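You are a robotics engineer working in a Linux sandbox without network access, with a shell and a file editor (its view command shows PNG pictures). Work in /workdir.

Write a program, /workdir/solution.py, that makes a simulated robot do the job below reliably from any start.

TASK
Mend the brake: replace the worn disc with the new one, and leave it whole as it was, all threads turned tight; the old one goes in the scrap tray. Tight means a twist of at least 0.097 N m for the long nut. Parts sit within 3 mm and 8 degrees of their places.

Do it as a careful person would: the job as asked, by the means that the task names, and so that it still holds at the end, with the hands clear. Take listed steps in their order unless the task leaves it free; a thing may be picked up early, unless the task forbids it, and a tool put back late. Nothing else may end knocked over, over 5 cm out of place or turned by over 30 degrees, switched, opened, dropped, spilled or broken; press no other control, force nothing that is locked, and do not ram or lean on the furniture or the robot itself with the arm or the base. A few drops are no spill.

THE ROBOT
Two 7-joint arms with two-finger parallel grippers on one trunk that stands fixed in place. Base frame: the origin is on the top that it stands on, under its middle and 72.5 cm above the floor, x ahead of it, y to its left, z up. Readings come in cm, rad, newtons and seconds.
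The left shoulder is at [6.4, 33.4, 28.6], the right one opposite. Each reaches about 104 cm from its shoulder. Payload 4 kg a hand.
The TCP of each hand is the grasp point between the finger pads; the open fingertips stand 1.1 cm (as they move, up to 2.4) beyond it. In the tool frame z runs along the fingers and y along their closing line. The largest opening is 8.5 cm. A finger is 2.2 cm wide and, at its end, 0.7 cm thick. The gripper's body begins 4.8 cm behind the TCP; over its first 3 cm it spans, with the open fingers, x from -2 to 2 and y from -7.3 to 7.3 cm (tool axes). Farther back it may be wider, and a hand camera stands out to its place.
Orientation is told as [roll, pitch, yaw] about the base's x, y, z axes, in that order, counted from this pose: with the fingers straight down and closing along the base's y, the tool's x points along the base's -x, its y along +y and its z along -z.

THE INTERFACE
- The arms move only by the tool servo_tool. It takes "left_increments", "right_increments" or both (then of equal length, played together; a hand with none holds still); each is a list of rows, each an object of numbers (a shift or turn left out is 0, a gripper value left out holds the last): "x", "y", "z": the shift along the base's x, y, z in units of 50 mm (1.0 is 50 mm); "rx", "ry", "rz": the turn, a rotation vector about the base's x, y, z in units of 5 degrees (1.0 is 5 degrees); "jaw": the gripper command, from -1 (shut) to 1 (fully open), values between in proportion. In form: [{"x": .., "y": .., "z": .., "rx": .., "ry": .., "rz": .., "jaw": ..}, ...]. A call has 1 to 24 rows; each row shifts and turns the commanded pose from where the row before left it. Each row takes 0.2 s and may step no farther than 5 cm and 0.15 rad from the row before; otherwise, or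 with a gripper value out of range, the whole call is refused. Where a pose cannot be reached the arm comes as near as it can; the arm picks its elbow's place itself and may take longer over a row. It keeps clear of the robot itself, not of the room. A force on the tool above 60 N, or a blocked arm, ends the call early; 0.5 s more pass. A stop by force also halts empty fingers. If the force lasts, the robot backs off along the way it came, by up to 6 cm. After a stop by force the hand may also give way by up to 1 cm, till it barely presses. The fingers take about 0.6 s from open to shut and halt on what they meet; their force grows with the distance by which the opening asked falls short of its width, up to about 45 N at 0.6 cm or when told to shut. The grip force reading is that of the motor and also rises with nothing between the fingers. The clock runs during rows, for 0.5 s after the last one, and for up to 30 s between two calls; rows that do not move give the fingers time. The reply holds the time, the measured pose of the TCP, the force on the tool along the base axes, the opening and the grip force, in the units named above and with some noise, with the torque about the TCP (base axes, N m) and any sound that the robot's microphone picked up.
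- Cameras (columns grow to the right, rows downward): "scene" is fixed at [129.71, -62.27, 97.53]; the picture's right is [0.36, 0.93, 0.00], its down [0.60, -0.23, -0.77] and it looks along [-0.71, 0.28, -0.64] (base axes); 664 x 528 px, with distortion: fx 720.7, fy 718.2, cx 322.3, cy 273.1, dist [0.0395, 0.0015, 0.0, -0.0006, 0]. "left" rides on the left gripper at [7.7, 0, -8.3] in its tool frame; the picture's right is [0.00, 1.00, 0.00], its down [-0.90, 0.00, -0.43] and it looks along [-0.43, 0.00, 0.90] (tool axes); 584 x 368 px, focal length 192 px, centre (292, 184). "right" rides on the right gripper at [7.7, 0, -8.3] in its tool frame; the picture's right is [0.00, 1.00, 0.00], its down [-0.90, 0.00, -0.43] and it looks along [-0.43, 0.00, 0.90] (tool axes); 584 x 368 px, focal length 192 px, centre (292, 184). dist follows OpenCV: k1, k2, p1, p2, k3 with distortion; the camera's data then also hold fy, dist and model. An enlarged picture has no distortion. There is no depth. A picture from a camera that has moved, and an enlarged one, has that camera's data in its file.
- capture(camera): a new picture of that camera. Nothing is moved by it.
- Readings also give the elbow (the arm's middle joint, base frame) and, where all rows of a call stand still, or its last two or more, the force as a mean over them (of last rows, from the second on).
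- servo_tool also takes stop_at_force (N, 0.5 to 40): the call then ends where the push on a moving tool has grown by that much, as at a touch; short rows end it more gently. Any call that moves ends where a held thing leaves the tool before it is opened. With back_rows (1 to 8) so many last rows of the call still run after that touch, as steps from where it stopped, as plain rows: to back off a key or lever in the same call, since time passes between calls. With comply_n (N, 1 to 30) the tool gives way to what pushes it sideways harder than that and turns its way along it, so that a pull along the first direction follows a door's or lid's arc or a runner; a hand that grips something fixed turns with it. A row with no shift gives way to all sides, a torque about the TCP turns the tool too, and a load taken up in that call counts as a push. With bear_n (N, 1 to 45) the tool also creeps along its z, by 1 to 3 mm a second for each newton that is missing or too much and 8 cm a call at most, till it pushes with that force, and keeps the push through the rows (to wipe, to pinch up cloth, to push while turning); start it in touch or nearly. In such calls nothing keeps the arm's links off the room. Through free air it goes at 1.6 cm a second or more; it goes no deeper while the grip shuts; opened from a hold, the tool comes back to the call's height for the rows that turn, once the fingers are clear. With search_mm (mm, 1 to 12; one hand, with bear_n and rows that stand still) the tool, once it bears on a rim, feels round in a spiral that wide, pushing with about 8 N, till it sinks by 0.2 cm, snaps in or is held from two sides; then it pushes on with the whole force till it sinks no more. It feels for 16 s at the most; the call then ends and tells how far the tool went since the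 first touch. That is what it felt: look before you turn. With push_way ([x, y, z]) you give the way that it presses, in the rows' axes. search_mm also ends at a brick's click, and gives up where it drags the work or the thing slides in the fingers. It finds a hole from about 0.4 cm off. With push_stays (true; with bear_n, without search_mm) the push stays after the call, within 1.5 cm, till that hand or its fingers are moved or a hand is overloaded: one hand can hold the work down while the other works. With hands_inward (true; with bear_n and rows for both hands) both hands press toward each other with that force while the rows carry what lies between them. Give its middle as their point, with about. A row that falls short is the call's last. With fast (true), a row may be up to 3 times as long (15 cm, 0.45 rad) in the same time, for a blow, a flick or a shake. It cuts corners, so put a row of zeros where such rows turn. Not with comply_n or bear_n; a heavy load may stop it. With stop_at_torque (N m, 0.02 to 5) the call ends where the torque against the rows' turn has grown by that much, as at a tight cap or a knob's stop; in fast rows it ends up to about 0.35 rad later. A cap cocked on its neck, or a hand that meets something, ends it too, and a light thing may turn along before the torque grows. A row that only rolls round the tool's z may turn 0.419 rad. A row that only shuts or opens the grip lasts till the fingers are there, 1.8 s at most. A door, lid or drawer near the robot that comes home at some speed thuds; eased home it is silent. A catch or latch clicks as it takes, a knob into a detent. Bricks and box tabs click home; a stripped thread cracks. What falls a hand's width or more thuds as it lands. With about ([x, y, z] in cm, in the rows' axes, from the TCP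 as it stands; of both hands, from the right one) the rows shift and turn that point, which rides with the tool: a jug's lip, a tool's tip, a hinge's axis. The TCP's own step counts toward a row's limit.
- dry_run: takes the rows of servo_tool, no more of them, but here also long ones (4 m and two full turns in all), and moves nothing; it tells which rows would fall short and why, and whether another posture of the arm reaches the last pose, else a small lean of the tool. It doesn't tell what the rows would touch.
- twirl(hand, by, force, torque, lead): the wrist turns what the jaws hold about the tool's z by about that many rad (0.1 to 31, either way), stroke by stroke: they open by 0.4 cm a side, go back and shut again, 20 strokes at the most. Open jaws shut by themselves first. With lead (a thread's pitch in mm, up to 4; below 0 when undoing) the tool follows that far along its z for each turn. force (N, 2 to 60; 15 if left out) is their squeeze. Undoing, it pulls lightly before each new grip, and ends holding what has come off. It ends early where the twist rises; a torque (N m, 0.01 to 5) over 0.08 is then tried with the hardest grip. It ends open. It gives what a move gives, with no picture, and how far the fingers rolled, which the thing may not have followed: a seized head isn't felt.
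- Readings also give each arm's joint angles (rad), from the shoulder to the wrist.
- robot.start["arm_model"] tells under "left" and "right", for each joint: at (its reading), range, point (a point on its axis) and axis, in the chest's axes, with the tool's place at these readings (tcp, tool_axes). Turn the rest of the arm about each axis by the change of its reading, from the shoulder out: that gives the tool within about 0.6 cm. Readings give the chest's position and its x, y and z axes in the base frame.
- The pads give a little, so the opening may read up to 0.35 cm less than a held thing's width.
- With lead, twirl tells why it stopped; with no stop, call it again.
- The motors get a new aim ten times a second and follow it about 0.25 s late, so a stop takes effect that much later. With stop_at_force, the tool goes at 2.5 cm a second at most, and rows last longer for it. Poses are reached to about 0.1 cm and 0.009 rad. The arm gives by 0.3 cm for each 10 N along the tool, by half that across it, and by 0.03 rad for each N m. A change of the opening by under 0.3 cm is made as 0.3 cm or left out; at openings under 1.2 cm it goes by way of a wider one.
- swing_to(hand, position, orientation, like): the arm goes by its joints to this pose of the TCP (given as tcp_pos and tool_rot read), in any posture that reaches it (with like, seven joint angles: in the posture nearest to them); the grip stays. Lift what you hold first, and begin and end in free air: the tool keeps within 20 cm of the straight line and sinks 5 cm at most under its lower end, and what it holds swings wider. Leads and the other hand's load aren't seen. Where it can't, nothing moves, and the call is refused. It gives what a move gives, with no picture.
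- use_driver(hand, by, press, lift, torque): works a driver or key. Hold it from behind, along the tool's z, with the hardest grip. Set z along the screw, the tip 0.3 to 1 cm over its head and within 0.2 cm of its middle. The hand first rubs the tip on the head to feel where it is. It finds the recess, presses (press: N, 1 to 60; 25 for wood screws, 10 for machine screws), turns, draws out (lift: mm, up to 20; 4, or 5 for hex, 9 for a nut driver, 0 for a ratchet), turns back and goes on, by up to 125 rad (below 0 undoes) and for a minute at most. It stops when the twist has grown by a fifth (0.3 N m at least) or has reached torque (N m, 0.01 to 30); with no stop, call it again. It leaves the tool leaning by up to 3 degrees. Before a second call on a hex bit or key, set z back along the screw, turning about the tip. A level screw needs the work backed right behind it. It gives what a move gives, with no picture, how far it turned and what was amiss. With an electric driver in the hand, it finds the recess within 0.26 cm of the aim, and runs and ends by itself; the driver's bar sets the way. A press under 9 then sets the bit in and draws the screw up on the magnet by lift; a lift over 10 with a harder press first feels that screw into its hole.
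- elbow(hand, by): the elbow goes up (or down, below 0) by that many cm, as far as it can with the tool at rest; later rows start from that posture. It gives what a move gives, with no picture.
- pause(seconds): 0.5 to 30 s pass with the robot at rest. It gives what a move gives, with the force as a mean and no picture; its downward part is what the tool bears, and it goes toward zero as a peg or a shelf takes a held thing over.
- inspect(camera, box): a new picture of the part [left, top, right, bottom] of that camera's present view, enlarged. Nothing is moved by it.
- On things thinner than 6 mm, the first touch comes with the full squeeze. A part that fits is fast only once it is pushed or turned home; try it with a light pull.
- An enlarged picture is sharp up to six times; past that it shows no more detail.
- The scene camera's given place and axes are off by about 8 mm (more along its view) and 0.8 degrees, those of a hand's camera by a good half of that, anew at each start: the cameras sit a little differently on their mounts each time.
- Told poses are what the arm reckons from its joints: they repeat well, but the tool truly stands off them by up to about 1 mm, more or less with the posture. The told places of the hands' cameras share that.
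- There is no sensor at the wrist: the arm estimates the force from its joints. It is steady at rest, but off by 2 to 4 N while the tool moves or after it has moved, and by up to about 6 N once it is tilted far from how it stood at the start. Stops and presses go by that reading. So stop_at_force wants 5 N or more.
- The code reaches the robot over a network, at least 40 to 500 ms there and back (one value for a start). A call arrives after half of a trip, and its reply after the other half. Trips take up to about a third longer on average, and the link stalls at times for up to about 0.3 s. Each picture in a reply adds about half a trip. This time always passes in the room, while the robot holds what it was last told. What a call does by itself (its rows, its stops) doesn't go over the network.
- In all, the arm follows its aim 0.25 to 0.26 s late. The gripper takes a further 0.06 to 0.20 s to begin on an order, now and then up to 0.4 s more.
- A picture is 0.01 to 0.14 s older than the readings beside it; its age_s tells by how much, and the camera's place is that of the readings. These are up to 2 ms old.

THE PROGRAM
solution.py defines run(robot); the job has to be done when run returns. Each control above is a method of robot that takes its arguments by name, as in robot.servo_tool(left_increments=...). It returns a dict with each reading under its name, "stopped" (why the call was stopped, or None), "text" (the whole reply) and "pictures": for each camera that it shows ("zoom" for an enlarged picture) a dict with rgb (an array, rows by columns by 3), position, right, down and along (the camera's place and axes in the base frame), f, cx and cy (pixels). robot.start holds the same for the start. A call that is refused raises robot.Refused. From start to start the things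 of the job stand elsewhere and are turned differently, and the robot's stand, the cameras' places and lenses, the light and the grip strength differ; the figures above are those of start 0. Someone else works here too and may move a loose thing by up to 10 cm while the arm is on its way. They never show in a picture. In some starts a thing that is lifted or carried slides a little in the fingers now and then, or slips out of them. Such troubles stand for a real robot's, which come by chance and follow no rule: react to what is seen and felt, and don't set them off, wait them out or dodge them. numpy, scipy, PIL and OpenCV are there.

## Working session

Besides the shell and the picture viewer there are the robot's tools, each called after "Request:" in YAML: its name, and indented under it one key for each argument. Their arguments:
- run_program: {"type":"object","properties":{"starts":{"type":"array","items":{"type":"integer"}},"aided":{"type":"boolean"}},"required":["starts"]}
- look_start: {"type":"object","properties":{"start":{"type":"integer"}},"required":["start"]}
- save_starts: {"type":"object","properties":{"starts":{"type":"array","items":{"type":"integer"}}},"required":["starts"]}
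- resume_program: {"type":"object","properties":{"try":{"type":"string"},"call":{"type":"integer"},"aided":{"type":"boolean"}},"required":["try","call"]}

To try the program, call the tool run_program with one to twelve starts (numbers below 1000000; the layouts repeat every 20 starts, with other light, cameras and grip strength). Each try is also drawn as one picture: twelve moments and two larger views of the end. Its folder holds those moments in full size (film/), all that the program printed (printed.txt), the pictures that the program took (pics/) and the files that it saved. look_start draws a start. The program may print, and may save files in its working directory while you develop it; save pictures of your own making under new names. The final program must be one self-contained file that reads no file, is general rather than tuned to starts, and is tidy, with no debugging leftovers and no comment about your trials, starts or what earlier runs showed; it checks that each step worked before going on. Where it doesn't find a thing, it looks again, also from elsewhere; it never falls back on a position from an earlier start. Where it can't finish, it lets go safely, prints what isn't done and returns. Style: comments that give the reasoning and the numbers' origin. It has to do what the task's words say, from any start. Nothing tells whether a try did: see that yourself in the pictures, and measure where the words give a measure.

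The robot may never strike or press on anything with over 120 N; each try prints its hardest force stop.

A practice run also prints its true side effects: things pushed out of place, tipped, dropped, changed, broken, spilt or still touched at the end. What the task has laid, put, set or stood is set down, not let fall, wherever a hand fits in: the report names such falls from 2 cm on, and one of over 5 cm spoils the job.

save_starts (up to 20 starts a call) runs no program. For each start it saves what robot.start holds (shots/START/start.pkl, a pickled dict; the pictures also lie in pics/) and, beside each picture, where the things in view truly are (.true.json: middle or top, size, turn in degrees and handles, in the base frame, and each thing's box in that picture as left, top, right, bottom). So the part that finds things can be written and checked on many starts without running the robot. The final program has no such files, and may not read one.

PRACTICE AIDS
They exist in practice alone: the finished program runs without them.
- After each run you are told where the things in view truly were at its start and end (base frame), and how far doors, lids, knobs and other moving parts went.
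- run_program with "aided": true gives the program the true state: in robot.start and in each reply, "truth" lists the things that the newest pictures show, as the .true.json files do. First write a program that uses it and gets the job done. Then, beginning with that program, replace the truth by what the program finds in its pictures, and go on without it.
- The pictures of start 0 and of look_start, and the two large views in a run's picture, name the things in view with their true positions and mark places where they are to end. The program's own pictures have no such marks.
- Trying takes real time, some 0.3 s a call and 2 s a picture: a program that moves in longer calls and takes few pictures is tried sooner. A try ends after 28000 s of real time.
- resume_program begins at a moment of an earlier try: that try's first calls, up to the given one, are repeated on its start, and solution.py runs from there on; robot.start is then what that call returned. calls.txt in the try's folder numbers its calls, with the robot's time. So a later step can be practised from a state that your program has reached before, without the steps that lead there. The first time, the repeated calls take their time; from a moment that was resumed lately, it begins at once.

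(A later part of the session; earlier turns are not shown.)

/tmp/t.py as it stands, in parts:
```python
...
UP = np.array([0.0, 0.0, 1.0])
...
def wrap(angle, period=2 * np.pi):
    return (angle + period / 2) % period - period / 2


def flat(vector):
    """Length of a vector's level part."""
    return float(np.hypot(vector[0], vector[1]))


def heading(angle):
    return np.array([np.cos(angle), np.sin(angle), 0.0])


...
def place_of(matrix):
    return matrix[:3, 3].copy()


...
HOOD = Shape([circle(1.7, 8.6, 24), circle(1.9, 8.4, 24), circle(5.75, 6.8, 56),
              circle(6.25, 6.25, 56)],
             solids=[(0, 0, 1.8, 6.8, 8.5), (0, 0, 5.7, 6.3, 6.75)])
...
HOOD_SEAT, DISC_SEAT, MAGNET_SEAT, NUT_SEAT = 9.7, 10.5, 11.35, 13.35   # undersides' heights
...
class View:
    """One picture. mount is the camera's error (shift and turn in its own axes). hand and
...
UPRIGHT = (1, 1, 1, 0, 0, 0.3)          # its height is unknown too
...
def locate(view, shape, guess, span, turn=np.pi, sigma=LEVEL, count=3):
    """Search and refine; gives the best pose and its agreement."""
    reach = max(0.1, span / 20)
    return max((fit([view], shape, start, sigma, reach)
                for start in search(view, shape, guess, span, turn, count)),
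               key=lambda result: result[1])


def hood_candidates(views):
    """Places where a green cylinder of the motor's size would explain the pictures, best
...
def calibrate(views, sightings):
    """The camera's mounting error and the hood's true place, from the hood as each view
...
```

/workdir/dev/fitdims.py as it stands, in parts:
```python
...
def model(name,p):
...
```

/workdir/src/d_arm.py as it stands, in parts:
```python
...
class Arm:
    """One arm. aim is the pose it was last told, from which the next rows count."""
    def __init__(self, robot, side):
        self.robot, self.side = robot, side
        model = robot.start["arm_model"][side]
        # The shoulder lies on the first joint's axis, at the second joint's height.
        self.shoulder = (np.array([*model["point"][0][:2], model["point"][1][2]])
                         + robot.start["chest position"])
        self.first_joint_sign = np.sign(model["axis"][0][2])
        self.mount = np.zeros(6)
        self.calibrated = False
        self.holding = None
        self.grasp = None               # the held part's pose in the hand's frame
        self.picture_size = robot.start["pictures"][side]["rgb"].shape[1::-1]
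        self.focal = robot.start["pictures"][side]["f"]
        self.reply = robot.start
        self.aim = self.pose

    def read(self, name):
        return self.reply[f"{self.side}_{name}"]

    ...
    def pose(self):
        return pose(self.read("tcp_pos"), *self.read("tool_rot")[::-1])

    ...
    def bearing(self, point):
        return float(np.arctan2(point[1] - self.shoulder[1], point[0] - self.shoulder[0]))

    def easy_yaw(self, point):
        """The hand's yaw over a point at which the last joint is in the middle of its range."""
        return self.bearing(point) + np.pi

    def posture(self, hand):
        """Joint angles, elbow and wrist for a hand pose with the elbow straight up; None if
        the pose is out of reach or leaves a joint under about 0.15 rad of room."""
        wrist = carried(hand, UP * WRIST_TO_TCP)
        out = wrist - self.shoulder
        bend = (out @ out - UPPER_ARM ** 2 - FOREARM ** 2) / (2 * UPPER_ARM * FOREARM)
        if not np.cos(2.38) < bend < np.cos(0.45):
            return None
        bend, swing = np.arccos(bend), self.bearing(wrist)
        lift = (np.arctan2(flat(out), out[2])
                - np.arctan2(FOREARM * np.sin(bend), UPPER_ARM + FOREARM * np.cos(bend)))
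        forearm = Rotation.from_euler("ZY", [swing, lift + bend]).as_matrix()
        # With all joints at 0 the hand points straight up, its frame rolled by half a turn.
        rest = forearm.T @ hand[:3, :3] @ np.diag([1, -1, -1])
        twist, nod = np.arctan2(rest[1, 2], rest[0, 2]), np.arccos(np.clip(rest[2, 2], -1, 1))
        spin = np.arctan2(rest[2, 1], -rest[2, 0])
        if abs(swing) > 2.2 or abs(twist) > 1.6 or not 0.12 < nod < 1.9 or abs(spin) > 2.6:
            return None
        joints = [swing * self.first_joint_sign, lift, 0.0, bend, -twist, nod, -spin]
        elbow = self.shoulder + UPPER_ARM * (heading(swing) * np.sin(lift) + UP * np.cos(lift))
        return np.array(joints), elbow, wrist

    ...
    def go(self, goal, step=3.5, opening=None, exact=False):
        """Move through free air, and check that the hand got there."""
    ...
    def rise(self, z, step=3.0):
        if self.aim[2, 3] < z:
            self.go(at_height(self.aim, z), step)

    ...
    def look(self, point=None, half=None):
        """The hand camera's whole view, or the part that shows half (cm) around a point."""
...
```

```bash
cd /workdir && cat dev/base.py dev/t1.py dev/kin.py summ.py sheet.py lastrun.sh; ls runs; ls runs/011_start8 runs/011_start8/pics | head -60; cat shots/8/pics/000_scene.true.json | head -120
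```

```text
import numpy as np, pickle
from scipy.spatial.transform import Rotation as Rot
R0=np.diag([-1.,1,-1])
np.set_printoptions(precision=3,suppress=True,linewidth=200)
def wrap(a): return (a+np.pi)%(2*np.pi)-np.pi
class Arm:
    def __init__(s,robot,hand):
        s.r=robot; s.h=hand; s.last=robot.start; s.sync()
    def sync(s): s.cp=s.p; s.cR=s.R
    def take(s,rep):
        s.last=rep; return rep
    @property
    def p(s): return np.array(s.last[s.h+'_tcp_pos'],float)
    @property
    def R(s): return Rot.from_euler('xyz',s.last[s.h+'_tool_rot'])
    def g(s,k): return s.last[s.h+'_'+k]
    def show(s,tag=''):
        extra=[l for l in s.last['text'].split('\n') if not l.startswith(('left_','right_','chest','time')) and 'joints allow' not in l and not l.startswith('stopped')]
        print(tag,'t',s.last['time'],'p',s.g('tcp_pos'),'r',s.g('tool_rot'),'F',s.g('ft_force'),'T',s.g('torque'),'o',s.g('opening'),'gf',s.g('grip_force'),'q',np.round(s.g('joint angles'),2),(s.last['stopped'] or '')[:70],extra or '')
    def rows(s,rows,**kw):
        return s.take(s.r.servo_tool(**{s.h+'_increments':rows},**kw))
    def planar(s,p,yaw):
        S=np.array([6,-33 if s.h=='right' else 33,28.58]); w=np.array(p)+[0,0,30.95]-S
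        az=np.arctan2(w[1],w[0]); D=np.linalg.norm(w); L1,L2=42.08,31.44
        q4=np.arccos((D*D-L1*L1-L2*L2)/2/L1/L2); q2=np.arctan2(np.hypot(w[0],w[1]),w[2])-np.arctan2(L2*np.sin(q4),L1+L2*np.cos(q4))
        return [float(x) for x in [az if s.h=='right' else -az,q2,0,q4,0,np.pi-q2-q4,wrap(yaw-np.pi-az)]]
    def swing(s,p,yaw):
        s.take(s.r.swing_to(hand=s.h,position=[float(x) for x in p],orientation=[0,0,float(wrap(yaw))],like=s.planar(p,yaw))); s.sync()
    def move(s,p=None,yaw=None,rpy=None,step=3.0,jaw=None,**kw):
        p=s.cp if p is None else np.array(p,float)
        if yaw is not None: rpy=[0,0,yaw]
        R=s.cR if rpy is None else Rot.from_euler('xyz',rpy)
        rv=(R*s.cR.inv()).as_rotvec()
        d=p-s.cp
        n=int(max(1,np.ceil(np.linalg.norm(d)/step),np.ceil(np.linalg.norm(rv)/0.14)))
        a=d/n/5; b=np.degrees(rv)/n/5
        row=dict(x=a[0],y=a[1],z=a[2],rx=b[0],ry=b[1],rz=b[2])
        row={k:float(v) for k,v in row.items()}
        if jaw is not None: row['jaw']=jaw/8.5*2-1
        s.cp=p;s.cR=R
        while n>0:
            k=min(n,24); n-=k
            s.rows([row]*k,**kw)
            if s.last['stopped'] or 'out of reach' in s.last['text']:
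                s.sync()
                if not kw: s.show('FAIL'); raise SystemError
                break
        return s.last
    def fix(s,p,yaw=None):
        s.sync(); s.move(p,yaw)
    def jaw(s,cm):
        return s.rows([{'jaw':float(np.clip(cm/8.5*2-1,-1,1))}])
    def zoom(s,P,half,cam=None):
        cam=cam or s.h
        c=s.r.capture(camera=cam)['pictures'][cam]
        d=np.array(P)-c['position']; z=d@c['along']
        u=c['cx']+c['f']*(d@c['right'])/z; v=c['cy']+c['f']*(d@c['down'])/z
        H,W=c['rgb'].shape[:2]
        h=c['f']*half/z; w=h*W/H
        r=s.r.inspect(camera=cam,box=[int(max(0,u-w)),int(max(0,v-h)),int(min(W,u+w)),int(min(H,v+h))])
        return r
def tr(rep):
    for t in rep.get('truth',[]):
        if 'centre' in t and t['name'] not in('leaflet','scrap tray'): print('    ',t['name'],t['centre'],t['yaw'],t['tilt'],t['foot_top_z'])

def jw(cm): return float(np.clip(cm/8.5*2-1,-1,1))
def roll(ang):
    n=int(np.ceil(abs(ang)/0.41)); return [{'rz':float(np.degrees(ang)/n/5)}]*n
def nut(rep,n):
    for t in rep.get('truth',[]):
        if t['name']=='long nut' and np.hypot(*(np.array(t['centre'])-n)[:2])<1.5: return t['centre'],t['yaw'],t['tilt']
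import pickle,json,time
np.set_printoptions(precision=3,suppress=True,linewidth=200)
import sys; sys.path.insert(0,'dev')
from kin import Kin
class Rb: pass
for s in range(20):
    st=pickle.load(open(f'shots/{s}/start.pkl','rb'))
    T=[t for t in json.load(open(f'shots/{s}/pics/000_scene.true.json'))['things'] if t['name']=='brake hood'][0]['centre']
    t=time.time(); c=hood_candidates([View(p) for p in st['pictures'].values()])
    print(s,c[0][:2]-T[:2],len(c),'%.1f'%(time.time()-t),end=' | ')
r=Rb(); r.start=st
for h in ('left','right'):
    a=Arm(r,h);k=Kin(st,h)
    g=pose([45,-10,12],2.5,0.4); q,e,w=a.posture(g); p,R,P,_=k.fk(q); print(q,p,Rotation.from_matrix(R@np.diag([-1,1,-1])).as_euler('xyz'),e,P[3])
    print(a.pose@CAMERA-View(st['pictures'][h]).told)
import numpy as np, pickle
from scipy.spatial.transform import Rotation as Rot
def rodr(a,t):
    K=np.array([[0,-a[2],a[1]],[a[2],0,-a[0]],[-a[1],a[0],0]])
    return np.eye(3)+np.sin(t)*K+(1-np.cos(t))*K@K
class Kin:
    def __init__(s,start,hand):
        m=start['arm_model'][hand]; C=np.array(start['chest axes']).T; o=np.array(start['chest position'])
        s.q0=np.array(m['at']); s.lim=np.array(m['range'])
        s.pt=np.array(m['point'])@C.T+o; ax=np.array(m['axis'])@C.T; s.ax=ax/np.linalg.norm(ax,axis=1)[:,None]
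        s.tcp=C@m['tcp']+o; s.R=C@np.array(m['tool_axes']).T
    def fk(s,q):
        R=np.eye(3);t=np.zeros(3);P=[];A=[]
        for i in range(7):
            P.append(R@s.pt[i]+t);A.append(R@s.ax[i])
            Ri=rodr(s.ax[i],q[i]-s.q0[i]); t=t+R@(s.pt[i]-Ri@s.pt[i]); R=R@Ri
        return R@s.tcp+t,R@s.R,np.array(P),np.array(A)
if __name__=='__main__':
    np.set_printoptions(precision=3,suppress=True)
    st=pickle.load(open('shots/5/start.pkl','rb'))
    for h in ('right','left'):
        k=Kin(st,h)
        for q in ([0]*7,[0,0.5,0,1.5,0,np.pi-2,0],[0.3,0.5,0,1.5,0,np.pi-2,0],[0,0.5,0,1.5,0,np.pi-2,0.3]):
            p,R,P,A=k.fk(q); print(h,q,p,Rot.from_matrix(R@np.diag([-1,1,-1])).as_euler('xyz'))
        p,R,P,A=k.fk([0]*7); print(P,A,R)
    k=Kin(st,'right');print(k.fk([2.838, -0.723, 1.967, 1.239, 0.656, 1.576, 2.386])[0])
import json,pickle,glob,numpy as np
from PIL import Image
for s in range(20):
    st=pickle.load(open(f'shots/{s}/start.pkl','rb'))
    print('==',s, st['left_tcp_pos'],st['right_tcp_pos'],st['left_tool_rot'],st['right_tool_rot'], st.get('chest position'), st['pictures']['scene']['position'], st['pictures']['scene']['rgb'].shape)
    seen={}
    for c in ('scene','left','right'):
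        for t in json.load(open(f'shots/{s}/pics/000_{c}.true.json'))['things']:
            k=t['name']+('T' if 'top' in t else '')
            if k not in seen:
                seen[k]=1
                print('   ',c,k,t.get('centre',t.get('top')),t['size'],t['yaw'],t.get('foot_top_z'))
print(st.keys())
print(st['arm_model'])
print(st['text'])
for k in range(4):
    W=Image.new('RGB',(664*3,528*2))
    for i in range(5):
        W.paste(Image.open(f'shots/{k*5+i}/pics/000_scene.png'),((i%3)*664,(i//3)*528))
    W.save(f'pics/sheet{k}.png')
import sys,glob
from PIL import Image, ImageDraw
# usage: sheet.py out cols scale files...
out,cols,sc=sys.argv[1],int(sys.argv[2]),float(sys.argv[3]); fs=sys.argv[4:]
ims=[Image.open(f).convert('RGB') for f in fs]
ims=[i.resize((int(i.width*sc),int(i.height*sc)),Image.LANCZOS) for i in ims]
w=max(i.width for i in ims);h=max(i.height for i in ims)
W=Image.new('RGB',(w*cols,h*((len(ims)+cols-1)//cols)))
for k,i in enumerate(ims):
    ImageDraw.Draw(i).text((3,3),'/'.join(fs[k].split('/')[-3:]).replace('/pics',''),fill=(255,255,0))
    W.paste(i,((k%cols)*w,(k//cols)*h))
W.save(out)
#!/bin/bash
d=$(ls -d runs/* | tail -1); echo $d; cut -c1-${1:-400} $d/printed.txt
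002_start5
003_start5
004_start8
005_start8
006_start8
007_start8
008_start8
009_start8
010_start8
011_start8
runs/011_start8:
calls.txt
dims.pkl
film
film.png
pics
printed.txt
solution.py

runs/011_start8/pics:
180_zoom.json
180_zoom.png
183_zoom.json
183_zoom.png
185_zoom.json
185_zoom.png
187_zoom.json
187_zoom.png
189_zoom.json
189_zoom.png
191_zoom.json
191_zoom.png
193_zoom.json
193_zoom.png
198_zoom.json
198_zoom.png
200_zoom.json
200_zoom.png
202_zoom.json
202_zoom.png
204_zoom.json
204_zoom.png
206_zoom.json
206_zoom.png
208_zoom.json
208_zoom.png
213_zoom.json
213_zoom.png
215_zoom.json
215_zoom.png
217_zoom.json
217_zoom.png
219_zoom.json
219_zoom.png
223_zoom.json
223_zoom.png
225_zoom.json
225_zoom.png
227_zoom.json
227_zoom.png
229_zoom.json
229_zoom.png
233_zoom.json
233_zoom.png
235_zoom.json
235_zoom.png
{"time_s": 0.0, "things": [{"name": "new disc", "centre": [22.0, -29.5, 1.1], "size": [7.6, 7.6, 2.1], "yaw": 73.0, "tilt": 0, "foot_top_z": [0.0, 2.1], "box": [242, 264, 278, 289]}, {"name": "brake hood", "centre": [45.0, -18.0, 14.0], "size": [12.5, 12.5, 8.6], "yaw": 0.0, "tilt": 0, "foot_top_z": [9.7, 18.3], "box": [331, 242, 398, 311]}, {"name": "scrap tray", "top": [72.0, -16.4, 0.4], "size": [14.8, 12.8], "yaw": 12.0}, {"name": "leaflet", "centre": [41.6, 4.9, 13.3], "size": [42.0, 19.3, 26.5], "yaw": -3.0, "tilt": 0, "foot_top_z": [0.0, 26.5], "box": [359, 125, 556, 359]}]}
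```

View /workdir/start0/pics/000_scene.png

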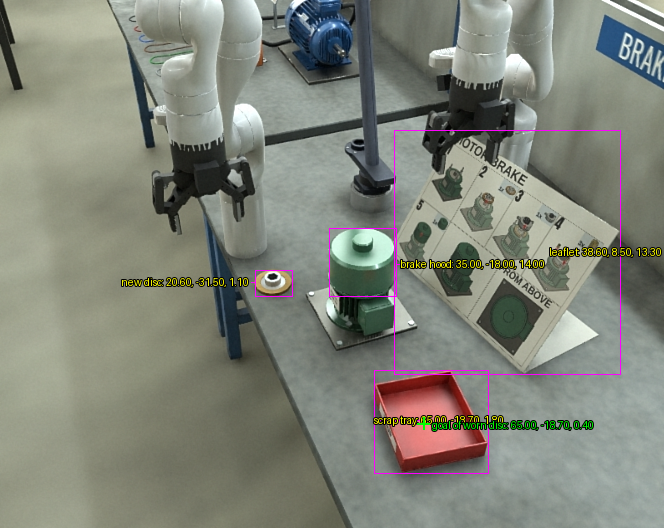

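```bash
cd /workdir && ls pics; python3 - <<'E'
import json,pickle,numpy as np
for s in range(20):
    st=pickle.load(open(f'shots/{s}/start.pkl','rb'))
    seen={}
    for c in ('scene','left','right'):
        for t in json.load(open(f'shots/{s}/pics/000_{c}.true.json'))['things']:
            seen.setdefault(t['name'],t)
    print(s,'L',st['left_tcp_pos'],'R',st['right_tcp_pos'],'|',' '.join(f"{k[:6]}{[round(x) for x in t.get('centre',t.get('top'))[:2]]}@{t['yaw']:.0f}" for k,t in sorted(seen.items())))
E
```

```text
a.png
sheet0.png
sheet1.png
sheet2.png
sheet3.png
0 L [45.69, -5.56, 37.99] R [41.55, -47.01, 34.56] | brake [35, -18]@0 leafle[39, 8]@10 new di[21, -32]@-94 scrap [65, -19]@-8
1 L [45.75, 4.27, 43.18] R [36.82, -27.58, 38.13] | brake [55, -18]@0 leafle[48, 12]@-14 new di[31, -17]@9 scrap [86, -13]@-14
2 L [54.3, -1.91, 34.18] R [33.64, -31.32, 41.56] | brake [45, -18]@0 leafle[34, 12]@12 new di[30, -10]@143 scrap [73, -24]@-11
3 L [45.94, -2.26, 37.67] R [36.12, -40.59, 43.16] | brake [45, -18]@0 leafle[28, 13]@0 new di[26, -24]@-57 scrap [64, -14]@4
4 L [45.91, 2.88, 40.32] R [33.89, -31.03, 40.55] | brake [45, -18]@0 leafle[32, 10]@17 new di[18, -22]@166 scrap [78, -18]@-18
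5 L [53.77, 8.07, 33.14] R [32.73, -32.26, 40.53] | brake [55, -18]@0 leafle[60, 18]@12 new di[34, -28]@52 scrap [89, -16]@7
6 L [45.9, -3.44, 37.91] R [40.81, -55.77, 38.49] | brake [35, -18]@0 leafle[35, 9]@18 new di[16, -23]@153 scrap [63, -23]@4
7 L [45.26, -7.73, 33.16] R [43.86, -55.01, 35.84] | brake [35, -18]@0 leafle[31, 6]@-11 new di[32, -32]@-42 scrap [67, -28]@4
8 L [45.83, -4.11, 35.98] R [45.7, -41.49, 35.22] | brake [45, -18]@0 leafle[42, 5]@-3 new di[22, -30]@73 scrap [72, -16]@12
9 L [45.74, 4.31, 41.17] R [33.6, -31.28, 40.82] | brake [55, -18]@0 leafle[39, 16]@11 new di[24, -14]@-177 scrap [83, -20]@38
10 L [45.87, 2.66, 40.72] R [31.65, -20.35, 41.22] | brake [55, -18]@0 leafle[36, 10]@5 new di[35, -12]@48 scrap [84, -12]@1
11 L [37.05, -6.4, 41.65] R [40.39, -50.1, 34.26] | brake [13, -15]@90 new di[23, -34]@-131 scrap [17, 13]@96
12 L [54.32, 0.46, 34.26] R [44.13, -42.37, 39.1] | brake [45, -18]@0 leafle[34, 13]@-16 new di[24, -27]@-45 scrap [74, -12]@-7
13 L [45.66, 5.44, 40.4] R [42.91, -43.44, 36.86] | brake [55, -18]@0 leafle[48, 16]@-16 new di[31, -28]@-124 scrap [79, -24]@7
14 L [54.23, 3.25, 34.52] R [32.7, -32.31, 41.88] | brake [45, -18]@0 leafle[30, 5]@-4 new di[20, -22]@164 scrap [65, -26]@-18
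15 L [54.24, -3.55, 30.89] R [47.83, -50.27, 34.24] | brake [18, -15]@90 new di[26, -40]@-98 scrap [19, 16]@113
16 L [54.33, 0.16, 33.17] R [35.56, -29.14, 35.59] | brake [55, -18]@0 leafle[55, 10]@19 new di[38, -25]@171 scrap [77, -21]@9
17 L [49.65, 47.23, 33.98] R [37.59, -0.54, 34.77] | brake [18, 5]@90 new di[27, -11]@166 scrap [22, 24]@91
18 L [45.98, 0.4, 42.94] R [35.59, -29.09, 34.04] | brake [55, -18]@0 leafle[48, 7]@8 new di[35, -20]@36 scrap [85, -16]@36
19 L [53.77, 7.62, 35.0] R [42.11, -46.47, 40.63] | brake [45, -18]@0 leafle[35, 8]@19 new di[23, -22]@56 scrap [77, -12]@-5
```

View /workdir/pics/sheet2.png

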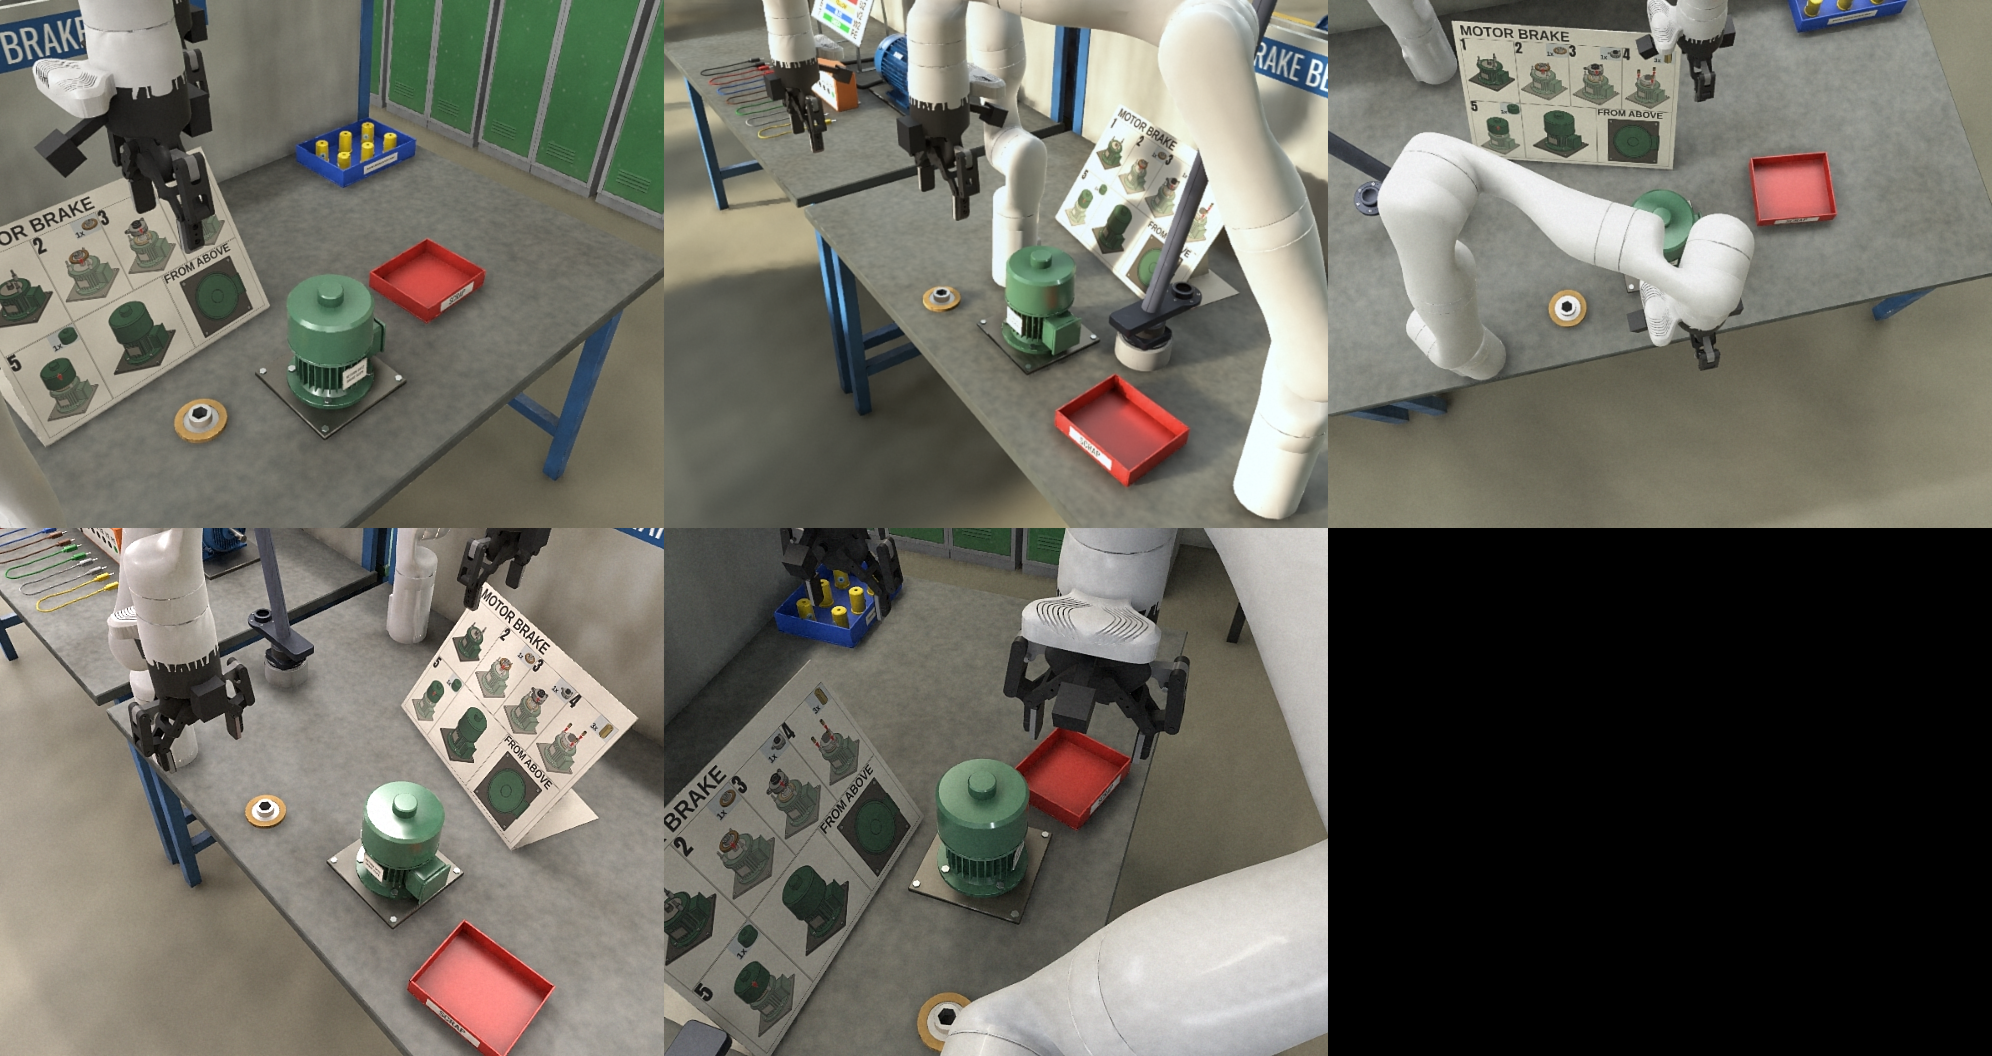

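View /workdir/pics/sheet3.png

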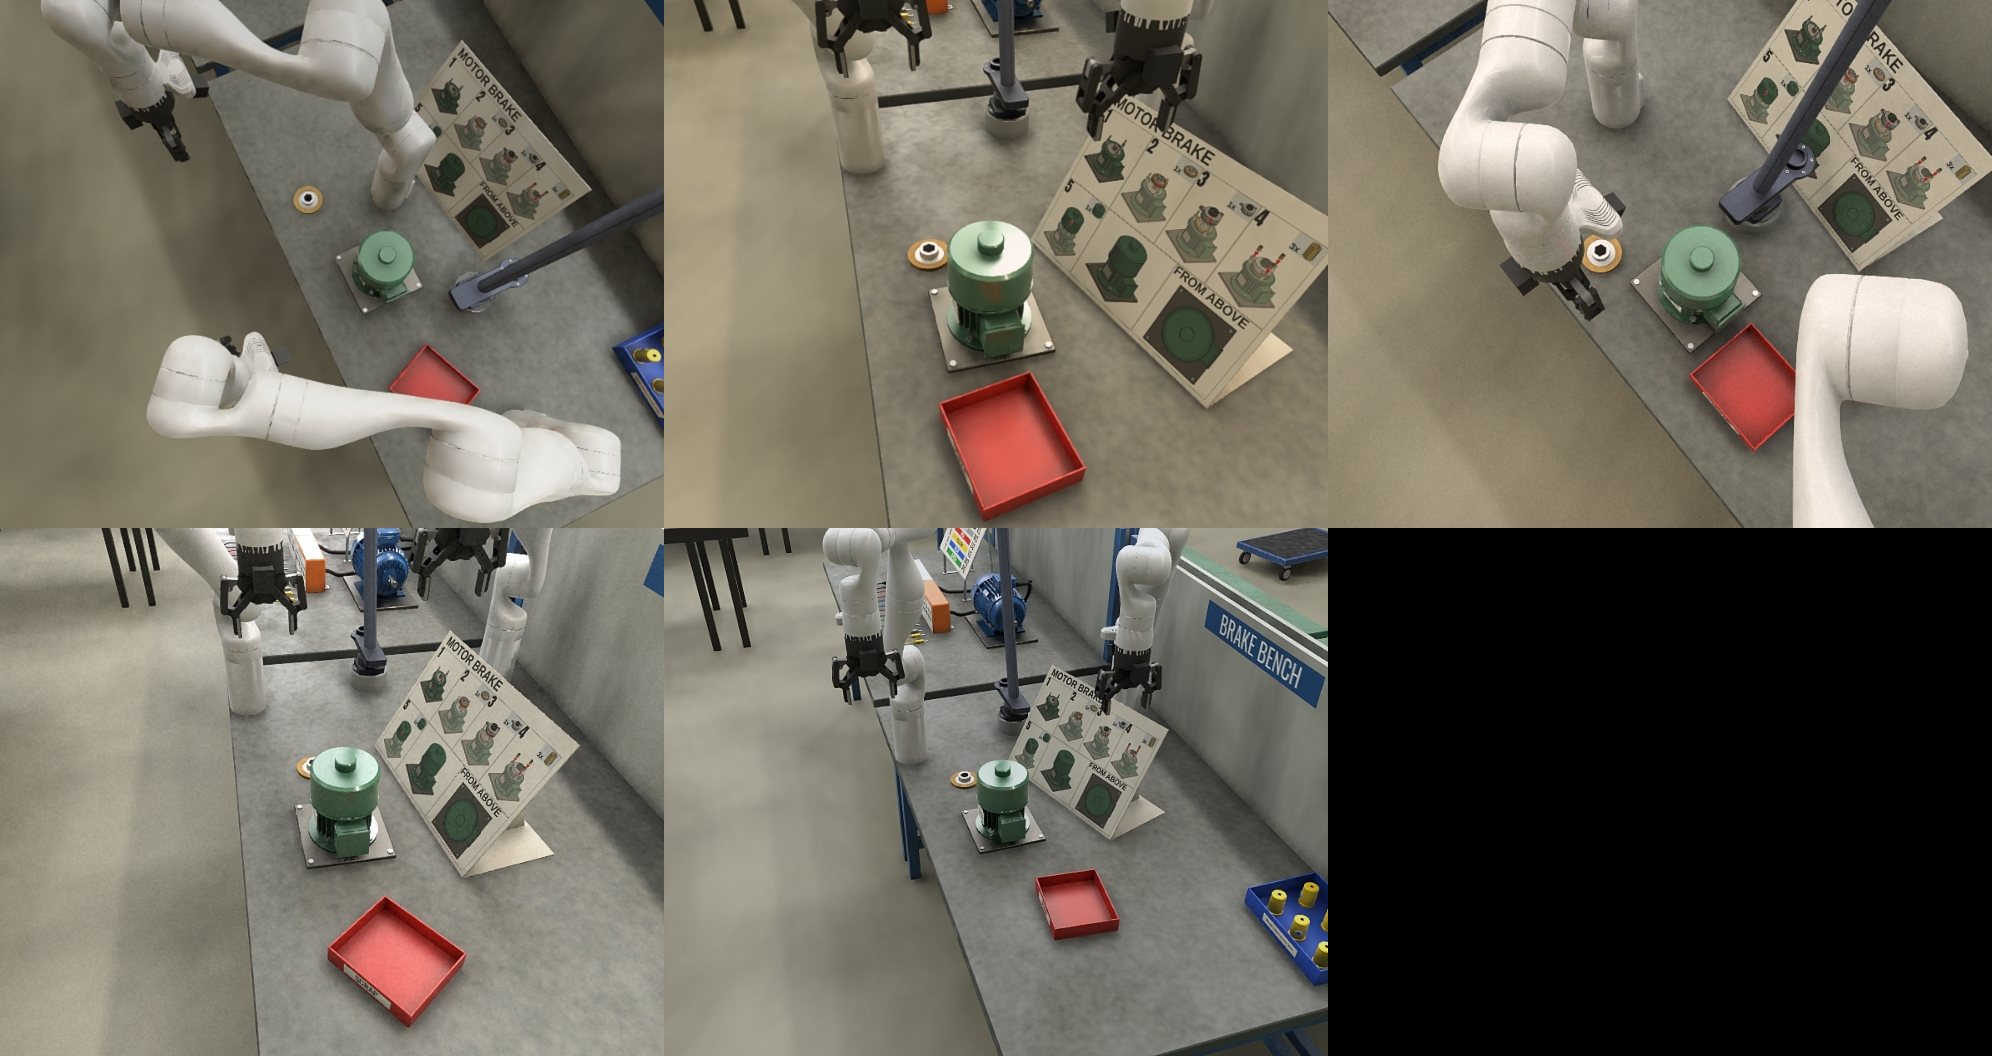

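```bash
cd /workdir && python3 - <<'E'
import re
p='src/d_arm.py'; s=open(p).read()
s=s.replace('''        joints = [swing * self.first_joint_sign, lift, 0.0, bend, -twist, nod, -spin]
''','''        joints = [swing * self.sign, lift, 0.0, bend, -twist * self.sign, nod, -spin * self.sign]
''').replace('''        self.first_joint_sign = np.sign(model["axis"][0][2])
''','''        self.sign = np.sign(model["axis"][0][2])        # the arms' odd joints are mirrored
''')
open(p,'w').write(s)
E
cat src/[a-d]_*.py dev/t1.py > /tmp/t.py && python3 /tmp/t.py | tail -12
cat > dev/hooks.py <<'E'


# ======== development hooks
import pickle as _pk, time as _time
np.set_printoptions(precision=3, suppress=True, linewidth=200)
LOG = []
_look = Arm.look
def _logged_look(self, point=None, half=None):
    v = _look(self, point, half)
    import sys
    LOG.append(dict(picture=v.picture, mount=self.mount.copy(), hand=v.hand, opening=v.opening, side=self.side,
                    truth=self.reply.get('truth'), where=sys._getframe(1).f_code.co_name, time=self.reply['time'], point=point))
    return v
Arm.look = _logged_look
def save_log():
    for e in LOG:
        p = dict(e['picture']); 
        if isinstance(p['rgb'], np.ndarray): p['rgb'] = cv2.imencode('.png', p['rgb'])[1].tobytes()
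        e['picture'] = p
    _pk.dump(LOG, open('log.pkl', 'wb'))
def show(arm, tag=''):
    r = arm.reply
    extra=[l for l in r['text'].split('\n') if not l.startswith(('left_','right_','chest','time','stopped')) and 'joints allow' not in l]
    print(tag, 't', r['time'], 'p', arm.read('tcp_pos'), 'r', arm.read('tool_rot'), 'F', arm.read('ft_force'), 'o', arm.read('opening'),
          'q', np.round(arm.read('joint angles'), 2), (r['stopped'] or '')[:90], extra or '')
E
cat > dev/s1.py <<'E'

def rest(arm, motor):
    here = arm.bearing(place_of(arm.pose))
    ahead = np.radians(10) * -np.sign(arm.shoulder[1])
    swing = max((here, ahead), key=lambda a: abs(wrap(a - arm.bearing(motor))))
    goal = pose(arm.shoulder * [1, 1, 0] + heading(swing) * 42 + UP * 50, swing + np.pi)
    arm.rise(38)
    ok = arm.swing(goal); show(arm, f'rest {ok}')
    if not ok: arm.go(goal)

def run(robot):
    try: run1(robot)
    finally: save_log()

def run1(robot):
    arms = [Arm(robot, s) for s in ('left', 'right')]
    place = hood_candidates([View(p) for p in robot.start['pictures'].values()])[0]
    arm, spare = sorted(arms, key=lambda a: abs(flat(place - a.shoulder) - 42))
    rest(spare, place)
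    arm.rise(38)
    yaw = arm.easy_yaw(place)
    goal = pose(place + UP * 38, yaw)
    ok = arm.swing(goal); show(arm, f'swing {ok}')
    if not ok: arm.go(goal)
    v = arm.look(place + UP * 14, 14)
    t = _time.process_time()
    where, score = locate(v, HOOD, pose(place + UP * HOOD_SEAT), 6, sigma=UPRIGHT)
    print('first', place, place_of(where), score, _time.process_time() - t)
    views, sightings = [v], [where]
    mid = place_of(where) * [1, 1, 0]
    for turn, z, back in ((-1.3, 25, 0), (0, 28, 6), (1.3, 24, 0)):
        arm.go(pose(mid + UP * z + heading(yaw + turn) * back, yaw + turn)); show(arm)
        v = arm.look(mid + UP * 16, 9)
        where, score = locate(v, HOOD, pose(mid + UP * HOOD_SEAT), 2.5, sigma=UPRIGHT)
        print('   ', place_of(where), score)
        views.append(v); sightings.append(where)
    arm.mount, hood, score = calibrate(views, sightings)
    print('calibrated', arm.mount, place_of(hood), score, _time.process_time() - t)
    T = [t for t in arm.reply['truth'] if t['name'] == 'brake hood'][0]
    print(T)
    motor = pose(place_of(hood) * [1, 1, 0], np.radians(T['yaw']))
    arm.rise(38)
    for u in (-14, 14):
        arm.go(motor @ pose((u, -8, 38), np.pi / 2)); show(arm, 'overview')
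        arm.look()
E
cat src/[a-d]_*.py dev/hooks.py dev/s1.py > solution.py
```

```text
0 [1. 1.] 4 0.1 | 1 [ 0. -1.] 4 0.1 | 2 [ 0. -1.] 3 0.1 | 3 [0. 0.] 4 0.1 | 4 [0. 0.] 4 0.1 | 5 [0. 0.] 7 0.1 | 6 [ 0. -1.] 2 0.1 | 7 [ 1. -2.] 2 0.1 | 8 [0. 0.] 2 0.1 | 9 [0. 0.] 4 0.1 | 10 [0. 0.] 6 0.1 | 11 [1. 3.] 2 0.1 | 12 [0. 1.] 2 0.1 | 13 [0. 0.] 3 0.1 | 14 [0. 0.] 4 0.1 | 15 [-1.  0.] 1 0.1 | 16 [1. 0.] 5 0.1 | 17 [ 0. -1.] 1 0.1 | 18 [ 1. -1.] 4 0.1 | 19 [1. 0.] 3 0.1 | [ 0.884  0.614  0.     1.752  0.245  0.396 -0.45 ] [ 44.889 -10.086  11.991] [0.  0.4 2.5] [21.392 14.229 62.963] [21.805 14.568 62.955]
[[ 0.   -0.    0.   -0.01]
 [ 0.   -0.    0.    0.09]
 [ 0.    0.    0.   -0.09]
 [ 0.    0.    0.    0.  ]]
[ 0.8    0.546  0.     1.895  0.608  0.743 -1.904] [44.904 -9.925 11.987] [0.  0.4 2.5] [ 21.228 -17.331  64.542] [ 21.618 -17.706  64.538]
[[-0.001 -0.001  0.002  0.003]
 [-0.     0.001  0.     0.057]
 [-0.     0.002  0.001  0.035]
 [ 0.     0.     0.     0.   ]]
```

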